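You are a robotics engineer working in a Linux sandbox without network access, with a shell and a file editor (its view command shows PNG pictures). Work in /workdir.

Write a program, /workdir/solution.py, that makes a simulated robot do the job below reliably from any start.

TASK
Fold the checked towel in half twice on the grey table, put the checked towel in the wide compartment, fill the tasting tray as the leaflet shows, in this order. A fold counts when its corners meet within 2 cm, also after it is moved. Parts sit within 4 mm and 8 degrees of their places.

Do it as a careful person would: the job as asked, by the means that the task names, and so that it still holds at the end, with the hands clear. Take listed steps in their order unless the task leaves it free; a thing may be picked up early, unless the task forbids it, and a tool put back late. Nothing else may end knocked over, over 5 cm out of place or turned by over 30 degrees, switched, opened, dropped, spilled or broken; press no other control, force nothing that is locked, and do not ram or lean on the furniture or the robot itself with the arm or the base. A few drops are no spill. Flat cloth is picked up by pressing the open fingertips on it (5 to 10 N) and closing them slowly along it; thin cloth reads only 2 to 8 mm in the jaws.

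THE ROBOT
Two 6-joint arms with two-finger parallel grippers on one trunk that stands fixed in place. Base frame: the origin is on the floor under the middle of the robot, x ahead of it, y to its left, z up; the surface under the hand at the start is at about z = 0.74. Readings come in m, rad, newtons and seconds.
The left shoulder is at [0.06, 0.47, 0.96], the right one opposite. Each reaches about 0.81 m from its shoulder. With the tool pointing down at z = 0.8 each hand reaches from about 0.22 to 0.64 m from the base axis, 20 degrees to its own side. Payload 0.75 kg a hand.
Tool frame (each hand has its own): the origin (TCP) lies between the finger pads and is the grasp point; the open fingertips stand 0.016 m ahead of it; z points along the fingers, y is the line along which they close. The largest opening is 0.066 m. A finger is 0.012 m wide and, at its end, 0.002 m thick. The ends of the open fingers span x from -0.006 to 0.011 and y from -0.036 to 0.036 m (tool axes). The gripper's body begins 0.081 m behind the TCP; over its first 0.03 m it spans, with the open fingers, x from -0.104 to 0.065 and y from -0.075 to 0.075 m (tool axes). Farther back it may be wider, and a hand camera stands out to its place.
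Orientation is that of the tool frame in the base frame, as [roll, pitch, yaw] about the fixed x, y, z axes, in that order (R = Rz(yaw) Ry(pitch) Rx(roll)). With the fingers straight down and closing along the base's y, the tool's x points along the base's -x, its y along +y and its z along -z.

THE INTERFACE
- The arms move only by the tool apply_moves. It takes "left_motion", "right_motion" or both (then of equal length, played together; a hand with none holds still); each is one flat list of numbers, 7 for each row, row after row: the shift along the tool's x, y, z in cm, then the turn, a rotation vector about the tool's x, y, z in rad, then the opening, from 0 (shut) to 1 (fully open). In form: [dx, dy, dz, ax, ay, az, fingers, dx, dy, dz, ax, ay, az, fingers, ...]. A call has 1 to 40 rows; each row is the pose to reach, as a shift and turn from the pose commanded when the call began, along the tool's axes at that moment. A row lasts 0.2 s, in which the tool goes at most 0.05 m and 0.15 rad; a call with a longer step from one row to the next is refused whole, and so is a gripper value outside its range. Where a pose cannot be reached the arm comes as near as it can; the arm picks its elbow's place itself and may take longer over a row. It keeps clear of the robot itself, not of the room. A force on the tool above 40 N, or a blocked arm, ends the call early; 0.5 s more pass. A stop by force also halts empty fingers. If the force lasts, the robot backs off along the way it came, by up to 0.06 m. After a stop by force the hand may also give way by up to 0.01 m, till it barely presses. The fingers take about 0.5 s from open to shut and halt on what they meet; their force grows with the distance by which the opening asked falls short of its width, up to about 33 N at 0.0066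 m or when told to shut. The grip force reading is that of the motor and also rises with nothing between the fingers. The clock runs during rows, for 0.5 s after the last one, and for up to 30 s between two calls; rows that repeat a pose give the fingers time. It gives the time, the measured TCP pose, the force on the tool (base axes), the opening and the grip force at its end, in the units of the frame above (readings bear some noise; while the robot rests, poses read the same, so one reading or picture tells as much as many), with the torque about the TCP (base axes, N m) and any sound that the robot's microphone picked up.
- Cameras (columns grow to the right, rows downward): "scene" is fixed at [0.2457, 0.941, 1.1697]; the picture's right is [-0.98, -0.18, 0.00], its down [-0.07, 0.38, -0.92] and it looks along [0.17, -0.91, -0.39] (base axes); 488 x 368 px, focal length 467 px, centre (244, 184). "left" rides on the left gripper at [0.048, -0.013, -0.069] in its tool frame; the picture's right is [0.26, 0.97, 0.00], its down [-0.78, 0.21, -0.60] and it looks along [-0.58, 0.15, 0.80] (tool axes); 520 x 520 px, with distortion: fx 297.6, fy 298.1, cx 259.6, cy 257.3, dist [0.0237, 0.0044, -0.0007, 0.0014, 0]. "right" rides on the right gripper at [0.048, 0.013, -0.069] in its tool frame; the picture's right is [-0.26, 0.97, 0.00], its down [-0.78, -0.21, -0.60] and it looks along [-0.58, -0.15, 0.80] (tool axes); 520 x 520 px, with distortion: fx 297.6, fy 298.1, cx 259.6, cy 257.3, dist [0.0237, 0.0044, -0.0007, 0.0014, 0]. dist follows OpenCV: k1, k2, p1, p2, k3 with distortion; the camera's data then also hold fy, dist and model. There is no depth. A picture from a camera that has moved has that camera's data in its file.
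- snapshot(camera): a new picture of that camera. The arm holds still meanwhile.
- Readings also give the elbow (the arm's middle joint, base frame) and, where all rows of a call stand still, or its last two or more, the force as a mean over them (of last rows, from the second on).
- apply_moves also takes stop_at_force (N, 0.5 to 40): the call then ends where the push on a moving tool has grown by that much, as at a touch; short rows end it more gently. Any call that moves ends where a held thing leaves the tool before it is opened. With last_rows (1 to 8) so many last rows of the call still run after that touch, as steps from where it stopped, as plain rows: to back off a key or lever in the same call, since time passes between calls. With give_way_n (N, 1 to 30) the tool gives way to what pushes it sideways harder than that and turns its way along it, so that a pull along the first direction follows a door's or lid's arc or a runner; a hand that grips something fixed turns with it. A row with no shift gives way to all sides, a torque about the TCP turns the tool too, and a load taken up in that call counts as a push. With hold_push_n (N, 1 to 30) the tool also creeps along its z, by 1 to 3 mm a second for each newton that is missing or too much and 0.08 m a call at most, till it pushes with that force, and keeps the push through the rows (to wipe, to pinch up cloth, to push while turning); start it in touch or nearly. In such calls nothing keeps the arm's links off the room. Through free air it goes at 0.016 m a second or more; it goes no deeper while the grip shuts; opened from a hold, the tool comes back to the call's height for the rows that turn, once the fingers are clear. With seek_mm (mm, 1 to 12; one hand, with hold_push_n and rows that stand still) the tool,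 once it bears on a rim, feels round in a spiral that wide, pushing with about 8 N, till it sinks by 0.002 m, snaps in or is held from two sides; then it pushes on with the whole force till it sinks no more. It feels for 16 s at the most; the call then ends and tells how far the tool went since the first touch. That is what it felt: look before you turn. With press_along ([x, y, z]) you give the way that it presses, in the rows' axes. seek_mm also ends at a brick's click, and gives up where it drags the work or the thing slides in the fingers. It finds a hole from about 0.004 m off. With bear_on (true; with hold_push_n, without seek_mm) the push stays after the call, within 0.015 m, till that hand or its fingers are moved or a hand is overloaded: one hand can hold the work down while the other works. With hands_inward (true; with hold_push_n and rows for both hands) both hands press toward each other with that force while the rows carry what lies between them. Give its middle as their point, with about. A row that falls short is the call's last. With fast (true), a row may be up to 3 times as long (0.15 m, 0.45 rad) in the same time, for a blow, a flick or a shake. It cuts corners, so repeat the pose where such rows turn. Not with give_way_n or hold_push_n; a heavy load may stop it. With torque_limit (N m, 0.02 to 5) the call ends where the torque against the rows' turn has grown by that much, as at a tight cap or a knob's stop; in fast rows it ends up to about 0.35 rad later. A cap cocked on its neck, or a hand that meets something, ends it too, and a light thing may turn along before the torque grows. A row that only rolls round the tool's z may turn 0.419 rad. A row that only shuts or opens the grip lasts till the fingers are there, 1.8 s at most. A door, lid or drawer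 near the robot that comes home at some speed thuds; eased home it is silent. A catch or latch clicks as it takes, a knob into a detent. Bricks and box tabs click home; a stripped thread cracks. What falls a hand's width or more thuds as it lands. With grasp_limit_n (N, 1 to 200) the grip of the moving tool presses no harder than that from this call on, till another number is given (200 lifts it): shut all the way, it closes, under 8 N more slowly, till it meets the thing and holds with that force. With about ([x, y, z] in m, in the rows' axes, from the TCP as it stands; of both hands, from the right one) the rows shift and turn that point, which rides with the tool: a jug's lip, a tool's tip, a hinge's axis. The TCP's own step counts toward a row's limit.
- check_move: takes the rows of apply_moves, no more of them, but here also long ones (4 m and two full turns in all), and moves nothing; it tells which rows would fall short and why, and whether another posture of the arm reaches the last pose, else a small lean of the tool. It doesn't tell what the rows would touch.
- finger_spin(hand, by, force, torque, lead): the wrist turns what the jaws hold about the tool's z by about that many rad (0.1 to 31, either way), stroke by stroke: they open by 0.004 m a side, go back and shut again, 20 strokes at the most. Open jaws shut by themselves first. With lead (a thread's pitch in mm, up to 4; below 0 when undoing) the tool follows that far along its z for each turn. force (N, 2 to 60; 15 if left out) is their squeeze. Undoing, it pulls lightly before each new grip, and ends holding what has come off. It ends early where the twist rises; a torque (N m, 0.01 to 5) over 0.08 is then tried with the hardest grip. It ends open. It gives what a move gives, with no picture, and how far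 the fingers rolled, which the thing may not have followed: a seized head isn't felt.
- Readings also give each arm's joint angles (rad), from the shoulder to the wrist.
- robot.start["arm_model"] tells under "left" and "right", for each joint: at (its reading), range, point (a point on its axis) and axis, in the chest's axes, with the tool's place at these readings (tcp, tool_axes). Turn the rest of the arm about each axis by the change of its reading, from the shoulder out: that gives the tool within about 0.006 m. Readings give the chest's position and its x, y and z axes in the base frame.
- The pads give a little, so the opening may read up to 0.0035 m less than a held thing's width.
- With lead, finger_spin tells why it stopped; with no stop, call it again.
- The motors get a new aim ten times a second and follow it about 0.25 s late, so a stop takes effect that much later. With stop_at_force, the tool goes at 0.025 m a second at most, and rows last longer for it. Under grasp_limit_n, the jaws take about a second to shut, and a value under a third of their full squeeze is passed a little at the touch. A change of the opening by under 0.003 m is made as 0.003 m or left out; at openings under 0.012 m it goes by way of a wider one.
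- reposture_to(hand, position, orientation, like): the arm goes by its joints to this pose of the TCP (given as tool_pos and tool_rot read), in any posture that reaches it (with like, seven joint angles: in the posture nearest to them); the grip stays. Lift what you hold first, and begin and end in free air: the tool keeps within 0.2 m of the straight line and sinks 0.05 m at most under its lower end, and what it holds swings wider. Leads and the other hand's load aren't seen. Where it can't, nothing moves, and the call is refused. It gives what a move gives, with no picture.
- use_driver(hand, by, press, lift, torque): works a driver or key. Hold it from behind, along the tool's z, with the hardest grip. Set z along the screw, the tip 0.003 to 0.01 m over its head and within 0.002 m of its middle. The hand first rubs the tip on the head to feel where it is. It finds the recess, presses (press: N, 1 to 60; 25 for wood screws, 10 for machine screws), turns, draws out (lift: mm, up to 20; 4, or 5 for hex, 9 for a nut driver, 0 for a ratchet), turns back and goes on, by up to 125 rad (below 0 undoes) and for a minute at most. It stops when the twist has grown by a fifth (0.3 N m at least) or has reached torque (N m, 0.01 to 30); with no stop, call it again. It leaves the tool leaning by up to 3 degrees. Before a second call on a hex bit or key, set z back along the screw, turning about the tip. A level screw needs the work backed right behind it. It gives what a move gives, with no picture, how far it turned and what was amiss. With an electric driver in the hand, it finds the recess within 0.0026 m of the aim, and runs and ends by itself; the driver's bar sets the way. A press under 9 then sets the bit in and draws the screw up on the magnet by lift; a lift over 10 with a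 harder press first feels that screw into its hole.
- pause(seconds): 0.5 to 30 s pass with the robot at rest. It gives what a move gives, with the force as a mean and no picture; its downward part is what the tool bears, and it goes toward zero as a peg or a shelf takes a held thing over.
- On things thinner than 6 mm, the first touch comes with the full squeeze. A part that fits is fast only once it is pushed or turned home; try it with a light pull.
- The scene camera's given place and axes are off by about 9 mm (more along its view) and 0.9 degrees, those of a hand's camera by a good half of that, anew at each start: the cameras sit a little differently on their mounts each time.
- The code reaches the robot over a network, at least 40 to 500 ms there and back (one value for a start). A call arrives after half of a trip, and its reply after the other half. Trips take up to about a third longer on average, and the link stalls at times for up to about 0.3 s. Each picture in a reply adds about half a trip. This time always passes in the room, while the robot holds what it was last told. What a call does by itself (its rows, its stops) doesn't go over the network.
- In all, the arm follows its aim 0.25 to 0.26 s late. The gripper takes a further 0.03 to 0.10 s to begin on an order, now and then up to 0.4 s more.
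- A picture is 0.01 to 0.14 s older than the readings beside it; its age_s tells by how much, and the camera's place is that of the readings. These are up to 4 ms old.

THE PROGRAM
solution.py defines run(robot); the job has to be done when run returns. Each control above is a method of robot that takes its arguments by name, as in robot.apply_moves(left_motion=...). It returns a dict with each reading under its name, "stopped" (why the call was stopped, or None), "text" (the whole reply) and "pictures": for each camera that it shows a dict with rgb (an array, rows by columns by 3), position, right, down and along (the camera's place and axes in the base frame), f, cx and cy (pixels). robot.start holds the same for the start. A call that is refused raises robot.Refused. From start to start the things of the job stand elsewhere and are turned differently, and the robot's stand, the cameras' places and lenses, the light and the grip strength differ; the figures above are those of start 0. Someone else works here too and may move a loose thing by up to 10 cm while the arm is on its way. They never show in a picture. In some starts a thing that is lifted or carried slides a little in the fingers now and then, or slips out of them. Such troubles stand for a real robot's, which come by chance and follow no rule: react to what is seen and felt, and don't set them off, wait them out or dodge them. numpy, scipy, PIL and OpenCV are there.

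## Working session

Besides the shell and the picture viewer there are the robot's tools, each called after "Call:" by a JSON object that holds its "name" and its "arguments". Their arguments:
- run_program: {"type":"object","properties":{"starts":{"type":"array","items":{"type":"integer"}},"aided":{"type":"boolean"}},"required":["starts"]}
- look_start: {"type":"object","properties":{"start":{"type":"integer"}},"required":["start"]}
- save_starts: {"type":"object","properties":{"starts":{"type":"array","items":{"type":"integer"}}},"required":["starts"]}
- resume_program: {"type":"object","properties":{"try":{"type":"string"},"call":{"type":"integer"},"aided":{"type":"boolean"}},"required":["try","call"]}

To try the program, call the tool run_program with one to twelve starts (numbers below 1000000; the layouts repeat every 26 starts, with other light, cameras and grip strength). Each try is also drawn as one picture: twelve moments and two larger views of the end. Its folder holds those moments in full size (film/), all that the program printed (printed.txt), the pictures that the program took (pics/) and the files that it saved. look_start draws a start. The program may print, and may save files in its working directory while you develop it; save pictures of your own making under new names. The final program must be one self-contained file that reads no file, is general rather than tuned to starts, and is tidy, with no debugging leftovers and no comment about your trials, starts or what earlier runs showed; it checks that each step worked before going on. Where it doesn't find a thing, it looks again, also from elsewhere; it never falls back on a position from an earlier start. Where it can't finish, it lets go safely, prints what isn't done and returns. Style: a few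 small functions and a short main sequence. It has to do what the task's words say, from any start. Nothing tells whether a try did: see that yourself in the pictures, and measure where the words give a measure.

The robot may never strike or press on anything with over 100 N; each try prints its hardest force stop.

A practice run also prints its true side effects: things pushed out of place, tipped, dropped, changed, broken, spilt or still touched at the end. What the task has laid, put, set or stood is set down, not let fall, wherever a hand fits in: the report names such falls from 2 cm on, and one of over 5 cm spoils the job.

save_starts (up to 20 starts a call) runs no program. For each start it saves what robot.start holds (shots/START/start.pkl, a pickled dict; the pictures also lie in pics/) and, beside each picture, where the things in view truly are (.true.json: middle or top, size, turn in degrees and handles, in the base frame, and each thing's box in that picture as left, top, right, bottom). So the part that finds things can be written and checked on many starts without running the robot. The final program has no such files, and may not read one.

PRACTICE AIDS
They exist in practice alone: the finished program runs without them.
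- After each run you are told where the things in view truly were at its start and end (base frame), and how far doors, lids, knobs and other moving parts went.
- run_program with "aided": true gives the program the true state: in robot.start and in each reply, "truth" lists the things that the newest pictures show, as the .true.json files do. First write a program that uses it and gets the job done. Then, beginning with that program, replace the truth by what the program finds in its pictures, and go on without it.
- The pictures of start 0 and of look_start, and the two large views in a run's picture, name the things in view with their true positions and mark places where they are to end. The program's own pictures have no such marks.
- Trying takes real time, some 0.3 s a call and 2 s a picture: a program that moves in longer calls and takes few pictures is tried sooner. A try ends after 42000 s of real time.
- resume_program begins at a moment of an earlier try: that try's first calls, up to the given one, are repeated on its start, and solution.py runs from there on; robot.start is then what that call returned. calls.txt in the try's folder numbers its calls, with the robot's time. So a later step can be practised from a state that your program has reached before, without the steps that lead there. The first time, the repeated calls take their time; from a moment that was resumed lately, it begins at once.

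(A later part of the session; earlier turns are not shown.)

Call:
{"name": "run_program", "arguments": {"starts": [3,4,9,10,11,13,14,15,18,19,20,22], "aided": true}}

```text
start 3: the program ran to its end; ended at 549 s after 343 calls; force stops 0; side effects: none; picture: runs/030_start3/film.png
truly, at the start (base frame, m): checked towel middle [0.488, 0.018, 0.741], its own corners [[0.335, -0.191, 0.741], [0.637, -0.185, 0.741], [0.634, 0.217, 0.741], [0.333, 0.212, 0.742]], 100% lying open; grey table top [0.635, -0.05, 0.74], turned -90.0 degrees; wide compartment top [0.46, -0.396, 0.748], turned -90.0 degrees; honey pot middle [0.486, 0.451, 0.77], turned 77.0 degrees; honey dipper middle [0.536, 0.269, 0.803], turned -107.0 degrees; pot lid middle [0.63, 0.417, 0.753], turned 37.0 degrees; pale honey jar middle [0.763, 0.255, 0.765], turned -23.0 degrees; amber honey jar middle [0.444, 0.35, 0.765], turned -157.0 degrees; dark honey jar middle [0.79, 0.327, 0.765], turned 4.0 degrees; dipper stand middle [0.536, 0.269, 0.755], turned -107.0 degrees; tasting tray middle [0.46, -0.355, 0.755], turned -90.0 degrees
truly, at the end (base frame, m): checked towel middle [0.448, -0.392, 0.754], its own corners [[0.431, -0.337, 0.757], [0.364, -0.306, 0.752], [0.358, -0.304, 0.75], [0.366, -0.306, 0.749]], 26% lying open; grey table top [0.635, -0.05, 0.74], turned -90.0 degrees; wide compartment top [0.46, -0.396, 0.748], turned -90.0 degrees; honey pot middle [0.566, -0.257, 0.778], turned -28.0 degrees; honey dipper middle [0.566, -0.257, 0.81], turned 76.0 degrees; pot lid middle [0.567, -0.257, 0.814], turned -70.0 degrees; pale honey jar middle [0.502, -0.256, 0.773], turned -128.0 degrees; amber honey jar middle [0.435, -0.255, 0.773], turned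 112.0 degrees; dark honey jar middle [0.368, -0.256, 0.773], turned -75.0 degrees; tasting tray middle [0.46, -0.355, 0.755], turned -90.0 degrees; dipper stand middle [0.537, 0.269, 0.755], turned -108.0 degrees

start 4: the program ran to its end; ended at 524 s after 362 calls; force stops 1, the hardest at 52 N; side effects: none; picture: runs/030_start4/film.png
truly, at the start (base frame, m): checked towel middle [0.462, 0.022, 0.741], its own corners [[0.3, -0.18, 0.741], [0.601, -0.188, 0.741], [0.617, 0.215, 0.741], [0.316, 0.223, 0.742]], 100% lying open; grey table top [0.585, -0.05, 0.74], turned -90.0 degrees; wide compartment top [0.41, -0.396, 0.748], turned -90.0 degrees; honey pot middle [0.474, 0.424, 0.77], turned -62.0 degrees; honey dipper middle [0.674, 0.144, 0.803], turned -103.0 degrees; pot lid middle [0.487, 0.31, 0.753], turned 34.0 degrees; pale honey jar middle [0.394, 0.392, 0.765], turned -95.0 degrees; amber honey jar middle [0.397, 0.304, 0.765], turned -113.0 degrees; dark honey jar middle [0.296, 0.408, 0.765], turned -2.0 degrees; dipper stand middle [0.674, 0.144, 0.755], turned -103.0 degrees; tasting tray middle [0.41, -0.355, 0.755], turned -90.0 degrees
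truly, at the end (base frame, m): checked towel middle [0.406, -0.394, 0.755], its own corners [[0.311, -0.325, 0.753], [0.312, -0.316, 0.751], [0.313, -0.318, 0.749], [0.323, -0.316, 0.749]], 25% lying open; grey table top [0.585, -0.05, 0.74], turned -90.0 degrees; wide compartment top [0.41, -0.396, 0.748], turned -90.0 degrees; honey pot middle [0.515, -0.256, 0.778], turned -170.0 degrees; honey dipper middle [0.516, -0.256, 0.81], turned 119.0 degrees; pot lid middle [0.516, -0.255, 0.814], turned -55.0 degrees; pale honey jar middle [0.452, -0.254, 0.773], turned 169.0 degrees; amber honey jar middle [0.386, -0.256, 0.773], turned 159.0 degrees; dark honey jar middle [0.318, -0.256, 0.773], turned -103.0 degrees; tasting tray middle [0.41, -0.355, 0.755], turned -90.0 degrees; tray leaflet middle [0.728, -0.188, 0.873], turned -89.0 degrees; dipper stand middle [0.676, 0.146, 0.755], turned -101.0 degrees

start 9: the program ran to its end; ended at 100 s after 45 calls; force stops 0; side effects: none; picture: runs/030_start9/film.png
truly, at the start (base frame, m): checked towel middle [0.492, 0.026, 0.741], its own corners [[0.342, -0.185, 0.741], [0.644, -0.175, 0.741], [0.635, 0.227, 0.741], [0.334, 0.217, 0.742]], 100% lying open; grey table top [0.635, -0.05, 0.74], turned -90.0 degrees; wide compartment top [0.46, -0.396, 0.748], turned -90.0 degrees; honey pot middle [0.457, 0.305, 0.77], turned 117.0 degrees; honey dipper middle [0.745, 0.237, 0.803], turned -91.0 degrees; pot lid middle [0.557, 0.351, 0.753], turned 171.0 degrees; pale honey jar middle [0.63, 0.435, 0.765], turned 59.0 degrees; amber honey jar middle [0.382, 0.456, 0.765], turned -79.0 degrees; dark honey jar middle [0.334, 0.383, 0.765], turned -154.0 degrees; tasting tray middle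 [0.46, -0.355, 0.755], turned -90.0 degrees; dipper stand middle [0.745, 0.237, 0.755], turned -91.0 degrees
truly, at the end (base frame, m): checked towel middle [0.403, 0.031, 0.744], its own corners [[0.44, -0.17, 0.743], [0.444, -0.169, 0.742], [0.476, 0.227, 0.742], [0.471, 0.221, 0.741]], 50% lying open; grey table top [0.635, -0.05, 0.74], turned -90.0 degrees; wide compartment top [0.46, -0.396, 0.748], turned -90.0 degrees; honey pot middle [0.457, 0.305, 0.77], turned 117.0 degrees; honey dipper middle [0.745, 0.237, 0.803], turned -91.0 degrees; pot lid middle [0.557, 0.351, 0.753], turned 171.0 degrees; pale honey jar middle [0.63, 0.435, 0.765], turned 59.0 degrees; amber honey jar middle [0.382, 0.456, 0.765], turned -79.0 degrees; dark honey jar middle [0.334, 0.383, 0.765], turned -154.0 degrees; tasting tray middle [0.46, -0.355, 0.755], turned -90.0 degrees; dipper stand middle [0.745, 0.237, 0.755], turned -91.0 degrees; tray leaflet middle [0.782, -0.237, 0.873], turned -83.0 degrees
Stopped, as the towel does not lie flat after the first fold. Not in the tray: towel, pot, dipper, lid, pale jar, amber jar, dark jar.

start 10: the program ran to its end; ended at 588 s after 408 calls; force stops 0; side effects: none; picture: runs/030_start10/film.png
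truly, at the start (base frame, m): checked towel middle [0.452, 0.021, 0.741], its own corners [[0.284, -0.176, 0.741], [0.585, -0.193, 0.741], [0.613, 0.209, 0.741], [0.312, 0.226, 0.742]], 100% lying open; grey table top [0.585, -0.05, 0.74], turned -90.0 degrees; wide compartment top [0.41, -0.396, 0.748], turned -90.0 degrees; honey pot middle [0.518, 0.412, 0.77], turned 23.0 degrees; honey dipper middle [0.709, 0.218, 0.803], turned -79.0 degrees; pot lid middle [0.411, 0.337, 0.753], turned -27.0 degrees; pale honey jar middle [0.432, 0.421, 0.765], turned -64.0 degrees; amber honey jar middle [0.3, 0.295, 0.765], turned 69.0 degrees; dark honey jar middle [0.354, 0.461, 0.765], turned -122.0 degrees; tasting tray middle [0.41, -0.355, 0.755], turned -90.0 degrees
truly, at the end (base frame, m): checked towel middle [0.404, -0.396, 0.754], its own corners [[0.314, -0.322, 0.754], [0.31, -0.315, 0.752], [0.31, -0.319, 0.75], [0.316, -0.325, 0.749]], 27% lying open; grey table top [0.585, -0.05, 0.74], turned -90.0 degrees; wide compartment top [0.41, -0.396, 0.748], turned -90.0 degrees; honey pot middle [0.516, -0.255, 0.778], turned -90.0 degrees; honey dipper middle [0.502, -0.242, 0.808], turned 100.0 degrees; pot lid middle [0.362, -0.009, 0.753], turned -60.0 degrees; pale honey jar middle [0.432, 0.421, 0.765], turned -64.0 degrees; amber honey jar middle [0.3, 0.295, 0.765], turned 69.0 degrees; dark honey jar middle [0.354, 0.461, 0.765], turned -122.0 degrees; tasting tray middle [0.41, -0.355, 0.755], turned -90.0 degrees; dipper stand middle [0.71, 0.219, 0.755], turned -79.0 degrees; tray leaflet middle [0.76, -0.054, 0.873], turned -89.0 degrees
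Stopped, as the lid does not go home. Not in the tray: lid, pale jar, amber jar, dark jar.

start 11: the program ran to its end; ended at 461 s after 334 calls; force stops 1, the hardest at 40 N; side effects: none; picture: runs/030_start11/film.png
truly, at the start (base frame, m): checked towel middle [0.427, 0.018, 0.741], its own corners [[0.266, -0.185, 0.741], [0.568, -0.191, 0.741], [0.581, 0.211, 0.741], [0.28, 0.217, 0.742]], 100% lying open; grey table top [0.585, -0.05, 0.74], turned -90.0 degrees; wide compartment top [0.41, -0.396, 0.748], turned -90.0 degrees; honey pot middle [0.707, 0.265, 0.77], turned 35.0 degrees; honey dipper middle [0.589, 0.307, 0.803], turned -94.0 degrees; pot lid middle [0.451, 0.29, 0.753], turned -8.0 degrees; pale honey jar middle [0.381, 0.463, 0.765], turned -114.0 degrees; amber honey jar middle [0.36, 0.35, 0.765], turned 134.0 degrees; dark honey jar middle [0.257, 0.417, 0.765], turned 152.0 degrees; dipper stand middle [0.589, 0.307, 0.755], turned -94.0 degrees; tasting tray middle [0.41, -0.355, 0.755], turned -90.0 degrees; tray leaflet middle [0.73, -0.164, 0.873], turned -95.0 degrees
truly, at the end (base frame, m): checked towel middle [0.404, -0.395, 0.755], its own corners [[0.309, -0.326, 0.754], [0.303, -0.324, 0.751], [0.305, -0.327, 0.749], [0.318, -0.322, 0.749]], 25% lying open; grey table top [0.585, -0.05, 0.74], turned -90.0 degrees; wide compartment top [0.41, -0.396, 0.748], turned -90.0 degrees; honey pot middle [0.517, -0.255, 0.778], turned -62.0 degrees; honey dipper middle [0.516, -0.255, 0.81], turned 106.0 degrees; pot lid middle [0.517, -0.255, 0.814], turned -92.0 degrees; pale honey jar middle [0.451, -0.255, 0.773], turned 133.0 degrees; amber honey jar middle [0.386, -0.256, 0.773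], turned 36.0 degrees; dark honey jar middle [0.319, -0.255, 0.773], turned 69.0 degrees; tasting tray middle [0.41, -0.355, 0.755], turned -90.0 degrees; dipper stand middle [0.589, 0.307, 0.755], turned -94.0 degrees; tray leaflet middle [0.73, -0.164, 0.873], turned -95.0 degrees

start 13: the program ran to its end; ended at 569 s after 347 calls; force stops 0; side effects: none; picture: runs/030_start13/film.png
truly, at the start (base frame, m): checked towel middle [0.456, 0.018, 0.741], its own corners [[0.299, -0.188, 0.741], [0.6, -0.189, 0.741], [0.606, 0.214, 0.741], [0.305, 0.215, 0.742]], 100% lying open; grey table top [0.635, -0.05, 0.74], turned -90.0 degrees; wide compartment top [0.46, -0.396, 0.748], turned -90.0 degrees; honey pot middle [0.667, 0.388, 0.77], turned -155.0 degrees; honey dipper middle [0.64, 0.294, 0.803], turned -81.0 degrees; pot lid middle [0.325, 0.292, 0.753], turned 178.0 degrees; pale honey jar middle [0.531, 0.342, 0.765], turned -159.0 degrees; amber honey jar middle [0.325, 0.473, 0.765], turned 145.0 degrees; dark honey jar middle [0.371, 0.39, 0.765], turned -33.0 degrees; folded teal t-shirt middle [0.49, 1.047, 0.771], turned -89.0 degrees; folded teal t-shirt middle [0.482, 1.05, 0.75], turned -91.0 degrees
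truly, at the end (base frame, m): checked towel middle [0.451, -0.39, 0.756], its own corners [[0.348, -0.332, 0.755], [0.346, -0.326, 0.75], [0.35, -0.328, 0.749], [0.361, -0.324, 0.749]], 24% lying open; grey table top [0.635, -0.05, 0.74], turned -90.0 degrees; wide compartment top [0.46, -0.396, 0.748], turned -90.0 degrees; honey pot middle [0.565, -0.255, 0.778], turned 103.0 degrees; honey dipper middle [0.564, -0.256, 0.81], turned 82.0 degrees; pot lid middle [0.566, -0.255, 0.814], turned 114.0 degrees; pale honey jar middle [0.502, -0.254, 0.773], turned 107.0 degrees; amber honey jar middle [0.436, -0.255, 0.773], turned 35.0 degrees; dark honey jar middle [0.371, -0.255, 0.773], turned -126.0 degrees; tasting tray middle [0.46, -0.355, 0.755], turned -90.0 degrees; dipper stand middle [0.64, 0.294, 0.755], turned -81.0 degrees

start 14: the program ran to its end; ended at 561 s after 354 calls; force stops 0; side effects: none; picture: runs/030_start14/film.png
truly, at the start (base frame, m): checked towel middle [0.47, 0.031, 0.741], its own corners [[0.312, -0.174, 0.741], [0.613, -0.177, 0.741], [0.622, 0.226, 0.741], [0.32, 0.229, 0.742]], 100% lying open; grey table top [0.635, -0.05, 0.74], turned -90.0 degrees; wide compartment top [0.46, -0.396, 0.748], turned -90.0 degrees; honey pot middle [0.54, 0.411, 0.77], turned -63.0 degrees; honey dipper middle [0.665, 0.266, 0.803], turned -111.0 degrees; pot lid middle [0.509, 0.293, 0.753], turned -160.0 degrees; pale honey jar middle [0.422, 0.379, 0.765], turned 94.0 degrees; amber honey jar middle [0.396, 0.294, 0.765], turned 83.0 degrees; dark honey jar middle [0.737, 0.388, 0.765], turned -138.0 degrees; tasting tray middle [0.46, -0.355, 0.755], turned -90.0 degrees; folded teal t-shirt middle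 [0.49, 1.047, 0.771], turned -89.0 degrees; folded teal t-shirt middle [0.481, 1.05, 0.75], turned -91.0 degrees; tray leaflet middle [0.744, -0.178, 0.873], turned -88.0 degrees
truly, at the end (base frame, m): checked towel middle [0.459, -0.395, 0.754], its own corners [[0.37, -0.318, 0.754], [0.378, -0.31, 0.752], [0.366, -0.316, 0.75], [0.375, -0.318, 0.749]], 26% lying open; grey table top [0.635, -0.05, 0.74], turned -90.0 degrees; wide compartment top [0.46, -0.396, 0.748], turned -90.0 degrees; honey pot middle [0.565, -0.253, 0.778], turned -161.0 degrees; honey dipper middle [0.565, -0.253, 0.81], turned 77.0 degrees; pot lid middle [0.566, -0.254, 0.814], turned 111.0 degrees; pale honey jar middle [0.501, -0.256, 0.773], turned -4.0 degrees; amber honey jar middle [0.435, -0.255, 0.773], turned 2.0 degrees; dark honey jar middle [0.37, -0.256, 0.773], turned 123.0 degrees; tasting tray middle [0.46, -0.355, 0.755], turned -90.0 degrees; dipper stand middle [0.665, 0.266, 0.755], turned -111.0 degrees; tray leaflet middle [0.744, -0.178, 0.873], turned -88.0 degrees

start 15: the program ran to its end; ended at 530 s after 385 calls; force stops 0; side effects: none; picture: runs/030_start15/film.png
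truly, at the start (base frame, m): checked towel middle [0.42, 0.031, 0.741], its own corners [[0.262, -0.174, 0.741], [0.563, -0.177, 0.741], [0.572, 0.226, 0.741], [0.27, 0.229, 0.742]], 100% lying open; grey table top [0.585, -0.05, 0.74], turned -90.0 degrees; wide compartment top [0.41, -0.396, 0.748], turned -90.0 degrees; honey pot middle [0.497, 0.292, 0.77], turned 97.0 degrees; honey dipper middle [0.697, 0.149, 0.803], turned -92.0 degrees; pot lid middle [0.33, 0.325, 0.753], turned -164.0 degrees; pale honey jar middle [0.675, 0.376, 0.765], turned 8.0 degrees; amber honey jar middle [0.401, 0.475, 0.765], turned -90.0 degrees; dark honey jar middle [0.289, 0.435, 0.765], turned 162.0 degrees; dipper stand middle [0.697, 0.149, 0.755], turned -92.0 degrees; tasting tray middle [0.41, -0.355, 0.755], turned -90.0 degrees
truly, at the end (base frame, m): checked towel middle [0.406, -0.393, 0.754], its own corners [[0.31, -0.323, 0.753], [0.308, -0.317, 0.751], [0.31, -0.324, 0.749], [0.318, -0.321, 0.749]], 25% lying open; grey table top [0.585, -0.05, 0.74], turned -90.0 degrees; wide compartment top [0.41, -0.396, 0.748], turned -90.0 degrees; honey pot middle [0.517, -0.256, 0.778], turned 4.0 degrees; honey dipper middle [0.515, -0.256, 0.81], turned 127.0 degrees; pot lid middle [0.516, -0.256, 0.814], turned 85.0 degrees; pale honey jar middle [0.452, -0.257, 0.773], turned -99.0 degrees; amber honey jar middle [0.384, -0.256, 0.773], turned 153.0 degrees; dark honey jar middle [0.321, -0.255, 0.773], turned 64.0 degrees; tasting tray middle [0.41, -0.355, 0.755], turned -90.0 degrees; tray leaflet middle [0.739, -0.207, 0.873], turned -92.0 degrees; dipper stand middle [0.697, 0.149, 0.755], turned -92.0 degrees

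start 18: the program ran to its end; ended at 527 s after 371 calls; force stops 1, the hardest at 48 N; side effects: none; picture: runs/030_start18/film.png
truly, at the start (base frame, m): checked towel middle [0.445, 0.019, 0.741], its own corners [[0.281, -0.182, 0.741], [0.583, -0.192, 0.741], [0.602, 0.21, 0.741], [0.301, 0.221, 0.742]], 100% lying open; grey table top [0.585, -0.05, 0.74], turned -90.0 degrees; wide compartment top [0.41, -0.396, 0.748], turned -90.0 degrees; honey pot middle [0.296, 0.361, 0.77], turned -23.0 degrees; honey dipper middle [0.609, 0.303, 0.803], turned -108.0 degrees; pot lid middle [0.59, 0.459, 0.753], turned 155.0 degrees; pale honey jar middle [0.423, 0.276, 0.765], turned -40.0 degrees; amber honey jar middle [0.504, 0.294, 0.765], turned -130.0 degrees; dark honey jar middle [0.449, 0.38, 0.765], turned -4.0 degrees; dipper stand middle [0.609, 0.303, 0.755], turned -108.0 degrees; tasting tray middle [0.41, -0.355, 0.755], turned -90.0 degrees; tray leaflet middle [0.739, -0.115, 0.873], turned -84.0 degrees
truly, at the end (base frame, m): checked towel middle [0.406, -0.393, 0.753], its own corners [[0.319, -0.317, 0.754], [0.312, -0.313, 0.752], [0.315, -0.313, 0.75], [0.321, -0.316, 0.749]], 27% lying open; grey table top [0.585, -0.05, 0.74], turned -90.0 degrees; wide compartment top [0.41, -0.396, 0.748], turned -90.0 degrees; honey pot middle [0.518, -0.255, 0.778], turned -115.0 degrees; honey dipper middle [0.519, -0.255, 0.81], turned 134.0 degrees; pot lid middle [0.518, -0.256, 0.814], turned 43.0 degrees; pale honey jar middle [0.451, -0.255, 0.773], turned -126.0 degrees; amber honey jar middle [0.386, -0.254, 0.773], turned 138.0 degrees; dark honey jar middle [0.321, -0.254, 0.773], turned -103.0 degrees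; tasting tray middle [0.41, -0.355, 0.755], turned -90.0 degrees; dipper stand middle [0.609, 0.303, 0.755], turned -108.0 degrees; tray leaflet middle [0.739, -0.115, 0.873], turned -84.0 degrees

start 19: the program ran to its end; ended at 479 s after 350 calls; force stops 0; side effects: none; picture: runs/030_start19/film.png
truly, at the start (base frame, m): checked towel middle [0.503, 0.022, 0.741], its own corners [[0.34, -0.179, 0.741], [0.641, -0.189, 0.741], [0.659, 0.214, 0.741], [0.358, 0.223, 0.742]], 100% lying open; grey table top [0.685, -0.05, 0.74], turned -90.0 degrees; wide compartment top [0.51, -0.396, 0.748], turned -90.0 degrees; honey pot middle [0.368, 0.444, 0.77], turned -122.0 degrees; honey dipper middle [0.713, 0.193, 0.803], turned -105.0 degrees; pot lid middle [0.696, 0.387, 0.753], turned -136.0 degrees; pale honey jar middle [0.472, 0.427, 0.765], turned 177.0 degrees; amber honey jar middle [0.375, 0.267, 0.765], turned 135.0 degrees; dark honey jar middle [0.473, 0.288, 0.765], turned 29.0 degrees; dipper stand middle [0.713, 0.193, 0.755], turned -105.0 degrees
truly, at the end (base frame, m): checked towel middle [0.506, -0.396, 0.755], its own corners [[0.419, -0.319, 0.754], [0.421, -0.311, 0.753], [0.415, -0.317, 0.75], [0.422, -0.317, 0.749]], 25% lying open; grey table top [0.685, -0.05, 0.74], turned -90.0 degrees; wide compartment top [0.51, -0.396, 0.748], turned -90.0 degrees; honey pot middle [0.616, -0.256, 0.778], turned 134.0 degrees; honey dipper middle [0.617, -0.256, 0.81], turned 105.0 degrees; pot lid middle [0.616, -0.256, 0.814], turned 123.0 degrees; pale honey jar middle [0.553, -0.255, 0.773], turned 76.0 degrees; amber honey jar middle [0.485, -0.255, 0.773], turned 60.0 degrees; dark honey jar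 middle [0.42, -0.255, 0.773], turned -53.0 degrees; tasting tray middle [0.51, -0.355, 0.755], turned -90.0 degrees; dipper stand middle [0.713, 0.193, 0.755], turned -104.0 degrees

start 20: the program ran to its end; ended at 512 s after 340 calls; force stops 0; side effects: none; picture: runs/030_start20/film.png
truly, at the start (base frame, m): checked towel middle [0.447, 0.02, 0.741], its own corners [[0.3, -0.193, 0.741], [0.601, -0.179, 0.741], [0.588, 0.223, 0.741], [0.287, 0.21, 0.742]], 100% lying open; grey table top [0.585, -0.05, 0.74], turned -90.0 degrees; wide compartment top [0.41, -0.396, 0.748], turned -90.0 degrees; honey pot middle [0.726, 0.386, 0.77], turned -169.0 degrees; honey dipper middle [0.573, 0.295, 0.803], turned -95.0 degrees; pot lid middle [0.527, 0.444, 0.753], turned 7.0 degrees; pale honey jar middle [0.353, 0.395, 0.765], turned -54.0 degrees; amber honey jar middle [0.528, 0.364, 0.765], turned 175.0 degrees; dark honey jar middle [0.398, 0.282, 0.765], turned 155.0 degrees; tasting tray middle [0.41, -0.355, 0.755], turned -90.0 degrees; folded teal t-shirt middle [0.44, 1.047, 0.771], turned -89.0 degrees; folded teal t-shirt middle [0.431, 1.05, 0.75], turned -91.0 degrees
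truly, at the end (base frame, m): checked towel middle [0.407, -0.401, 0.755], its own corners [[0.303, -0.344, 0.753], [0.312, -0.328, 0.75], [0.313, -0.331, 0.749], [0.323, -0.326, 0.749]], 25% lying open; grey table top [0.585, -0.05, 0.74], turned -90.0 degrees; wide compartment top [0.41, -0.396, 0.748], turned -90.0 degrees; honey pot middle [0.516, -0.256, 0.778], turned 82.0 degrees; honey dipper middle [0.515, -0.257, 0.81], turned 65.0 degrees; pot lid middle [0.517, -0.256, 0.814], turned -102.0 degrees; pale honey jar middle [0.45, -0.256, 0.773], turned -139.0 degrees; amber honey jar middle [0.384, -0.255, 0.773], turned 75.0 degrees; dark honey jar middle [0.321, -0.253, 0.773], turned 77.0 degrees; tasting tray middle [0.41, -0.355, 0.755], turned -90.0 degrees; dipper stand middle [0.573, 0.296, 0.755], turned -96.0 degrees

start 22: the program ran to its end; ended at 577 s after 354 calls; force stops 1, the hardest at 47 N; side effects: none; picture: runs/030_start22/film.png
truly, at the start (base frame, m): checked towel middle [0.449, 0.027, 0.741], its own corners [[0.291, -0.178, 0.741], [0.593, -0.18, 0.741], [0.6, 0.222, 0.741], [0.299, 0.224, 0.742]], 100% lying open; grey table top [0.585, -0.05, 0.74], turned -90.0 degrees; wide compartment top [0.41, -0.396, 0.748], turned -90.0 degrees; honey pot middle [0.571, 0.44, 0.77], turned -158.0 degrees; honey dipper middle [0.546, 0.279, 0.803], turned -129.0 degrees; pot lid middle [0.343, 0.496, 0.753], turned -29.0 degrees; pale honey jar middle [0.446, 0.304, 0.765], turned 145.0 degrees; amber honey jar middle [0.28, 0.29, 0.765], turned -104.0 degrees; dark honey jar middle [0.463, 0.44, 0.765], turned 158.0 degrees; dipper stand middle [0.546, 0.279, 0.755], turned -129.0 degrees;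 tasting tray middle [0.41, -0.355, 0.755], turned -90.0 degrees; tray leaflet middle [0.743, -0.077, 0.873], turned -85.0 degrees
truly, at the end (base frame, m): checked towel middle [0.407, -0.397, 0.754], its own corners [[0.313, -0.324, 0.754], [0.308, -0.32, 0.75], [0.313, -0.321, 0.749], [0.326, -0.318, 0.749]], 26% lying open; grey table top [0.585, -0.05, 0.74], turned -90.0 degrees; wide compartment top [0.41, -0.396, 0.748], turned -90.0 degrees; honey pot middle [0.515, -0.256, 0.778], turned 108.0 degrees; honey dipper middle [0.515, -0.255, 0.81], turned 136.0 degrees; pot lid middle [0.516, -0.255, 0.814], turned -146.0 degrees; pale honey jar middle [0.451, -0.255, 0.773], turned 55.0 degrees; amber honey jar middle [0.385, -0.255, 0.773], turned -180.0 degrees; dark honey jar middle [0.319, -0.255, 0.773], turned 51.0 degrees; tasting tray middle [0.41, -0.355, 0.755], turned -90.0 degrees; dipper stand middle [0.545, 0.279, 0.755], turned -130.0 degrees; tray leaflet middle [0.743, -0.077, 0.873], turned -85.0 degrees
```

```bash
cd /workdir/dev; python3 ft.py 030; python3 ft3.py 030; python3 st.py 030; grep -E "^(done|FAIL|Trace)" ../runs/030_start*/out.txt | cut -c1-170
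```

```text
030  3 n2 ov1 53.6 ov0 60.0 in1  85.9 in0  77.1 zi 3.7 zo  0.9 w 4.1 dx  3.0 dy -0.9 wt 3.6 c0 [46,-3,-60] c1 [19,-55,-34] v 26 q 0.67 => [85] c0 -26,-80 c1 2,-8
030  4 n1 ov1 49.5 ov0 56.8 in1  88.5 in0  79.7 zi 4.4 zo  1.2 w 5.6 dx  5.8 dy -21.1 wt 4.8 c0 [52,-44,-11] c1 [64,-44,-9] v 32 q 0.99 => [11] c0 -1,-2 c1 6,0
030  9 n1 ov1 46.8 ov0 53.3 in1  83.3 in0  73.7 zi 4.1 zo  1.0 w 2.7 dx  3.3 dy -3.2
030 10 n1 ov1 48.5 ov0 54.7 in1  81.5 in0  74.8 zi 4.1 zo  1.2 w 4.5 dx  2.7 dy -3.7 wt 4.3 c0 [54,-42,-5] c1 [61,-41,-6] v 32 q 1.21 => [13] c0 0,-6 c1 7,-2
030 11 n1 ov1 45.3 ov0 52.6 in1  85.0 in0  75.2 zi 4.1 zo  1.4 w 25.6 dx  1.0 dy -31.2 wt 4.2 c0 [48,-42,-13] c1 [60,-44,-12] v 32 q 1.68 => [13] c0 -6,-6 c1 5,0
030 13 n1 ov1 49.1 ov0 54.5 in1  81.6 in0  74.9 zi 6.1 zo  3.3 w 4.6 dx  7.3 dy -3.5 wt 4.2 c0 [60,-31,-13] c1 [67,-32,-9] v 30 q 1.70 => [15] c0 -1,-4 c1 6,1
030 14 n1 ov1 49.3 ov0 54.5 in1  80.1 in0  75.3 zi 4.7 zo  1.9 w 4.3 dx  1.2 dy -1.8 wt 4.3 c0 [61,-23,-22] c1 [67,-24,-9] v 32 q 1.71 => [24] c0 10,-18 c1 12,-21
030 15 n1 ov1 49.0 ov0 57.0 in1  81.5 in0  70.5 zi 4.0 zo  1.2 w 5.6 dx  2.4 dy -1.7 wt 5.0 c0 [57,-32,-10] c1 [65,-35,-5] v 40 q 1.61 => [13] c0 3,-4 c1 12,0
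030 18 n1 ov1 47.1 ov0 52.3 in1  84.2 in0  77.4 zi 4.7 zo  1.8 w 21.6 dx  1.5 dy -32.0 wt 6.1 c0 [49,-45,-8] c1 [59,-45,-6] v 30 q 1.68 => [14] c0 0,-5 c1 7,0
030 19 n1 ov1 47.5 ov0 54.7 in1  81.8 in0  75.0 zi 3.3 zo  0.5 w 6.2 dx  6.3 dy -10.6 wt 6.0 c0 [49,-42,-8] c1 [56,-41,-9] v 34 q 1.73 => [10] c0 0,-4 c1 7,-6
030 20 n1 ov1 45.8 ov0 56.2 in1  81.2 in0  68.6 zi 3.1 zo  0.7 w 7.0 dx  7.3 dy -11.3 wt 4.5 c0 [38,-44,-7] c1 [56,-44,-8] v 33 q 1.61 => [19] c0 -7,8 c1 6,0
030 22 n1 ov1 46.7 ov0 54.2 in1  83.2 in0  72.6 zi 4.8 zo  2.0 w 23.8 dx  2.1 dy -29.4 wt 6.0 c0 [41,-42,-10] c1 [53,-43,-12] v 30 q 1.70 => [13] c0 -6,-4 c1 5,2
run st  v   wt  zo lean ztip zrear tip-c2 | down c0 c1 dc2 | end dc2 c0-t c1-t | c0-c2 c1-c2
30 14   32 4.3  1.9   5 16.0 11.2  -49 |  -37  -32   2 |   2  33  30 | -18 -21
30 19   34 6.0  0.5   5 13.9 12.6  -51 |  -32  -30   1 |   7  54  52 |  -4  -6
30 10   32 4.3  1.3   5 14.4  9.1  -48 |  -27  -24   0 |   0  42  46 |  -6  -2
30 11   32 4.2  1.4   5 16.7  9.5  -49 |  -32  -30   0 |   1  44  50 |  -6   0
30 15   40 5.0  1.2   5 15.5 10.2  -46 |  -28  -31   0 |  13  55  58 |  -4  -1
30 18   30 6.1  1.9   5 16.8 11.6  -47 |  -28  -26   0 |   4  46  52 |  -5   1
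30 13   30 4.2  3.3   5 18.0 12.8  -49 |  -25  -24   0 |   2  47  52 |  -4   1
30 22   30 6.0  2.0   5 16.0 12.0  -47 |  -26  -23   1 |   2  45  51 |  -4   2
30 20   33 4.5  0.5   5 14.1 10.9  -48 |  -35  -33   1 |  26  82  74 |   8   0
030 10 ov3  52 ov0  43 y2 109 y0 103 | z  0.5 rise  0.4 Fz 11.1 13.5 dy  -7 | w  9.5  4.0 | hem3 -72 hem2 -66 hem0 -69| c0  -2, -4 c1  -1, -3 c3   1, -1 [12] 
030 15 ov3  49 ov0  45 y2 108 y0 104 | z  0.1 rise  1.8 Fz 11.3  9.9 dy  -4 | w  4.3  3.6 | hem3 -64 hem2 -67 hem0 -66| c0  -4, -2 c1  -3, -4 c3   0,  2 [11] 
030 11 ov3  45 ov0  42 y2 110 y0 105 | z  0.1 rise  1.6 Fz 14.8 14.5 dy  -3 | w  4.5  3.8 | hem3 -65 hem2 -70 hem0 -69| c0  -1,  7 c1  -1, -1 c3   8, 11 [15] 
030 22 ov3  45 ov0  43 y2 109 y0 105 | z  0.0 rise  1.7 Fz 10.1 11.4 dy  -2 | w  4.5  3.9 | hem3 -61 hem2 -64 hem0 -67| c0  -3,  3 c1  -2, -3 c3   7,  8 [18] 
030 19 ov3  49 ov0  45 y2 100 y0 100 | z  0.0 rise  1.1 Fz 12.6 12.2 dy  -4 | w  6.7  3.6 | hem3 -62 hem2 -62 hem0 -65| c0   4, -2 c1  -1,  1 c3   1,  4 [9] 
030 18 ov3  53 ov0  44 y2 109 y0 104 | z  0.5 rise  0.6 Fz 14.6 21.9 dy  -9 | w 10.8 10.1 | hem3 -63 hem2 -60 hem0 -64| c0  -1, -4 c1  -1, -6 c3   3,  3 [10] 
030  4 ov3  50 ov0  46 y2 106 y0 105 | z  0.1 rise  1.3 Fz 10.9  9.4 dy  -1 | w  5.5  3.5 | hem3 -62 hem2 -64 hem0 -71| c0  -4, -6 c1  -2, -4 c3   1,  4 [16] 
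030 20 ov3  40 ov0  45 y2  96 y0 105 | z  0.2 rise  1.3 Fz 15.1 12.3 dy  -4 | w  7.0  3.2 | hem3 -70 hem2 -75 hem0 -88| c0   0, -6 c1   0, -3 c3   1,  5 [27] 
030 13 ov3  50 ov0  42 y2 109 y0 106 | z  0.8 rise  2.4 Fz 10.3 13.5 dy  -4 | w  3.8  3.8 | hem3 -68 hem2 -71 hem0 -75| c0  -5, -3 c1  -4, -4 c3   6,  9 [16] 
030  3 ov3  27 ov0  47 y2 108 y0  29 | z -0.2 rise  2.3 Fz 14.7 13.0 dy  -4 | w  7.4  3.8 | hem3 -52 hem2 -51 hem0 -83| c0  -8, -7 c1  -1, -2 c3   4,  6 [80] 
030 14 ov3  56 ov0  37 y2 111 y0  98 | z  0.3 rise  0.7 Fz 16.6 14.8 dy  -7 | w  6.8  4.0 | hem3 -60 hem2 -58 hem0 -60| c0  -8,-12 c1  -3, -7 c3   5,  3 [14] 
../runs/030_start10/out.txt:done pot 131 207.5 ([516.0, -256.0, 778.0], 0)
../runs/030_start10/out.txt:done dipper 165 264.4 ([515.0, -255.0, 811.0], 0)
../runs/030_start10/out.txt:FAIL the lid does not go home 215 322.9 ([517.0, -254.0, 819.0], 6)
../runs/030_start10/out.txt:FAIL the dipper does not stand upright 219 327.0 ([517.0, -205.0, 903.0], 5)
../runs/030_start10/out.txt:done dipper 226 339.7 ([537.0, -255.0, 810.0], 33)
../runs/030_start10/out.txt:FAIL the dipper does not stand upright 236 354.7 ([517.0, -205.0, 899.0], 0)
../runs/030_start10/out.txt:done dipper 270 398.0 ([515.0, -257.0, 811.0], 0)
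../runs/030_start10/out.txt:FAIL the lid does not go home 300 429.6 ([520.0, -255.0, 818.0], 8)
../runs/030_start10/out.txt:FAIL the dipper does not stand upright 304 433.7 ([518.0, -206.0, 901.0], 7)
../runs/030_start10/out.txt:done dipper 311 446.3 ([501.0, -241.0, 810.0], 33)
../runs/030_start10/out.txt:FAIL the dipper does not stand upright 321 461.5 ([516.0, -204.0, 901.0], 0)
../runs/030_start10/out.txt:done dipper 329 477.1 ([501.0, -241.0, 810.0], 33)
../runs/030_start10/out.txt:FAIL the dipper does not stand upright 339 492.2 ([518.0, -206.0, 899.0], 0)
../runs/030_start10/out.txt:done dipper 347 507.1 ([501.0, -241.0, 810.0], 33)
../runs/030_start10/out.txt:FAIL stopped in row 4 (right hand): the held thing left the tool; the commanded pose is now the measured one 356 520.3 ([374.0, -11.0, 753.0],
../runs/030_start10/out.txt:FAIL the lid does not go home 402 573.9 ([524.0, -258.0, 821.0], 1)
../runs/030_start11/out.txt:done pot 132 203.5 ([517.0, -255.0, 778.0], 0)
../runs/030_start11/out.txt:done dipper 170 256.7 ([516.0, -255.0, 811.0], 0)
../runs/030_start11/out.txt:done lid 215 309.7 ([517.0, -255.0, 814.0], 0)
../runs/030_start11/out.txt:done pale jar 254 359.0 ([451.0, -255.0, 773.0], 0)
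../runs/030_start11/out.txt:done amber jar 291 407.1 ([386.0, -256.0, 773.0], 0)
../runs/030_start11/out.txt:done dark jar 333 457.9 ([319.0, -255.0, 773.0], 0)
../runs/030_start13/out.txt:done pot 136 245.9 ([565.0, -256.0, 778.0], 0)
../runs/030_start13/out.txt:done dipper 173 311.5 ([564.0, -256.0, 811.0], 0)
../runs/030_start13/out.txt:done lid 221 379.2 ([566.0, -255.0, 814.0], 0)
../runs/030_start13/out.txt:done pale jar 263 441.4 ([502.0, -254.0, 773.0], 0)
../runs/030_start13/out.txt:done amber jar 305 504.1 ([436.0, -255.0, 773.0], 0)
../runs/030_start13/out.txt:done dark jar 346 565.2 ([371.0, -255.0, 773.0], 0)
../runs/030_start14/out.txt:done pot 133 232.9 ([565.0, -254.0, 778.0], 0)
../runs/030_start14/out.txt:done dipper 173 293.6 ([565.0, -254.0, 811.0], 0)
../runs/030_start14/out.txt:FAIL stopped in row 7 (right hand): the held thing left the tool; the commanded pose is now the measured one 194 331.1 ([398.0, -17.0, 753.0],
../runs/030_start14/out.txt:done lid 242 392.9 ([566.0, -254.0, 814.0], 0)
../runs/030_start14/out.txt:done pale jar 279 447.9 ([501.0, -256.0, 773.0], 0)
../runs/030_start14/out.txt:done amber jar 316 501.5 ([435.0, -255.0, 773.0], 0)
../runs/030_start14/out.txt:done dark jar 353 557.2 ([370.0, -256.0, 773.0], 0)
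../runs/030_start15/out.txt:done pot 132 203.3 ([516.0, -256.0, 778.0], 0)
../runs/030_start15/out.txt:done dipper 166 254.1 ([515.0, -256.0, 811.0], 0)
../runs/030_start15/out.txt:FAIL the lid does not sit in its place 216 313.0 ([517.0, -256.0, 814.0], 0)
../runs/030_start15/out.txt:done lid 251 348.3 ([516.0, -256.0, 814.0], 0)
../runs/030_start15/out.txt:done pale jar 289 399.9 ([452.0, -257.0, 773.0], 0)
../runs/030_start15/out.txt:done amber jar 326 450.6 ([384.0, -256.0, 773.0], 0)
../runs/030_start15/out.txt:FAIL the dark jar is not where it was seen 329 454.3 ([334.0, 358.0, 766.0], 0)
../runs/030_start15/out.txt:done dark jar 384 526.4 ([321.0, -255.0, 773.0], 0)
../runs/030_start18/out.txt:FAIL the pot does not go home 135 227.1 ([515.0, -253.0, 786.0], 10)
../runs/030_start18/out.txt:done pot 156 246.2 ([517.0, -255.0, 778.0], 0)
../runs/030_start18/out.txt:done dipper 198 304.7 ([519.0, -255.0, 811.0], 1)
../runs/030_start18/out.txt:done lid 245 364.8 ([518.0, -256.0, 814.0], 0)
../runs/030_start18/out.txt:done pale jar 287 418.4 ([451.0, -255.0, 773.0], 0)
../runs/030_start18/out.txt:done amber jar 329 471.5 ([386.0, -254.0, 773.0], 0)
../runs/030_start18/out.txt:done dark jar 370 523.7 ([321.0, -254.0, 773.0], 0)
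../runs/030_start19/out.txt:done pot 130 202.4 ([615.0, -256.0, 778.0], 0)
../runs/030_start19/out.txt:FAIL the dipper does not go home 166 253.3 ([620.0, -258.0, 819.0], 1)
../runs/030_start19/out.txt:done dipper 187 271.5 ([617.0, -257.0, 811.0], 0)
../runs/030_start19/out.txt:done lid 228 326.9 ([616.0, -256.0, 814.0], 0)
../runs/030_start19/out.txt:done pale jar 271 380.8 ([552.0, -255.0, 773.0], 0)
../runs/030_start19/out.txt:done amber jar 311 427.8 ([485.0, -255.0, 773.0], 0)
../runs/030_start19/out.txt:done dark jar 349 475.6 ([420.0, -255.0, 773.0], 0)
../runs/030_start20/out.txt:FAIL the pot is not where it was seen 105 188.5 ([423.0, -25.0, 770.0], 0)
../runs/030_start20/out.txt:done pot 145 238.2 ([516.0, -256.0, 778.0], 0)
../runs/030_start20/out.txt:done dipper 179 293.9 ([515.0, -257.0, 810.0], 0)
../runs/030_start20/out.txt:done lid 224 353.2 ([517.0, -256.0, 814.0], 0)
../runs/030_start20/out.txt:done pale jar 263 407.4 ([450.0, -256.0, 773.0], 0)
../runs/030_start20/out.txt:done amber jar 300 459.3 ([384.0, -255.0, 773.0], 0)
../runs/030_start20/out.txt:done dark jar 339 508.8 ([321.0, -253.0, 773.0], 0)
../runs/030_start22/out.txt:FAIL the pot is not where it was seen 111 214.0 ([424.0, -66.0, 770.0], 0)
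../runs/030_start22/out.txt:done pot 152 269.6 ([515.0, -256.0, 778.0], 0)
../runs/030_start22/out.txt:done dipper 190 334.3 ([515.0, -255.0, 811.0], 0)
../runs/030_start22/out.txt:done lid 237 401.3 ([516.0, -255.0, 814.0], 0)
../runs/030_start22/out.txt:done pale jar 275 457.5 ([451.0, -255.0, 773.0], 0)
../runs/030_start22/out.txt:done amber jar 313 514.1 ([385.0, -255.0, 773.0], 0)
../runs/030_start22/out.txt:done dark jar 353 573.3 ([319.0, -255.0, 773.0], 0)
../runs/030_start3/out.txt:done pot 141 247.0 ([566.0, -257.0, 778.0], 0)
../runs/030_start3/out.txt:done dipper 175 309.3 ([565.0, -257.0, 811.0], 0)
../runs/030_start3/out.txt:done lid 222 373.7 ([567.0, -257.0, 814.0], 0)
../runs/030_start3/out.txt:done pale jar 263 431.7 ([502.0, -256.0, 773.0], 0)
../runs/030_start3/out.txt:done amber jar 300 484.4 ([435.0, -255.0, 773.0], 0)
../runs/030_start3/out.txt:done dark jar 342 545.0 ([368.0, -256.0, 773.0], 0)
../runs/030_start4/out.txt:done pot 132 207.1 ([515.0, -256.0, 778.0], 0)
../runs/030_start4/out.txt:done dipper 169 267.7 ([516.0, -256.0, 810.0], 0)
../runs/030_start4/out.txt:FAIL the lid is not where it was seen 174 272.8 ([525.0, 258.0, 753.0], 0)
../runs/030_start4/out.txt:FAIL stopped in row 3 (left hand): the held thing left the tool; the commanded pose is now the measured one 193 301.3 ([525.0, 259.0, 753.0], 0
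../runs/030_start4/out.txt:done lid 245 372.5 ([516.0, -255.0, 814.0], 0)
../runs/030_start4/out.txt:done pale jar 287 424.8 ([452.0, -254.0, 773.0], 0)
../runs/030_start4/out.txt:done amber jar 324 471.6 ([386.0, -256.0, 773.0], 0)
../runs/030_start4/out.txt:done dark jar 361 520.6 ([318.0, -256.0, 773.0], 0)
```

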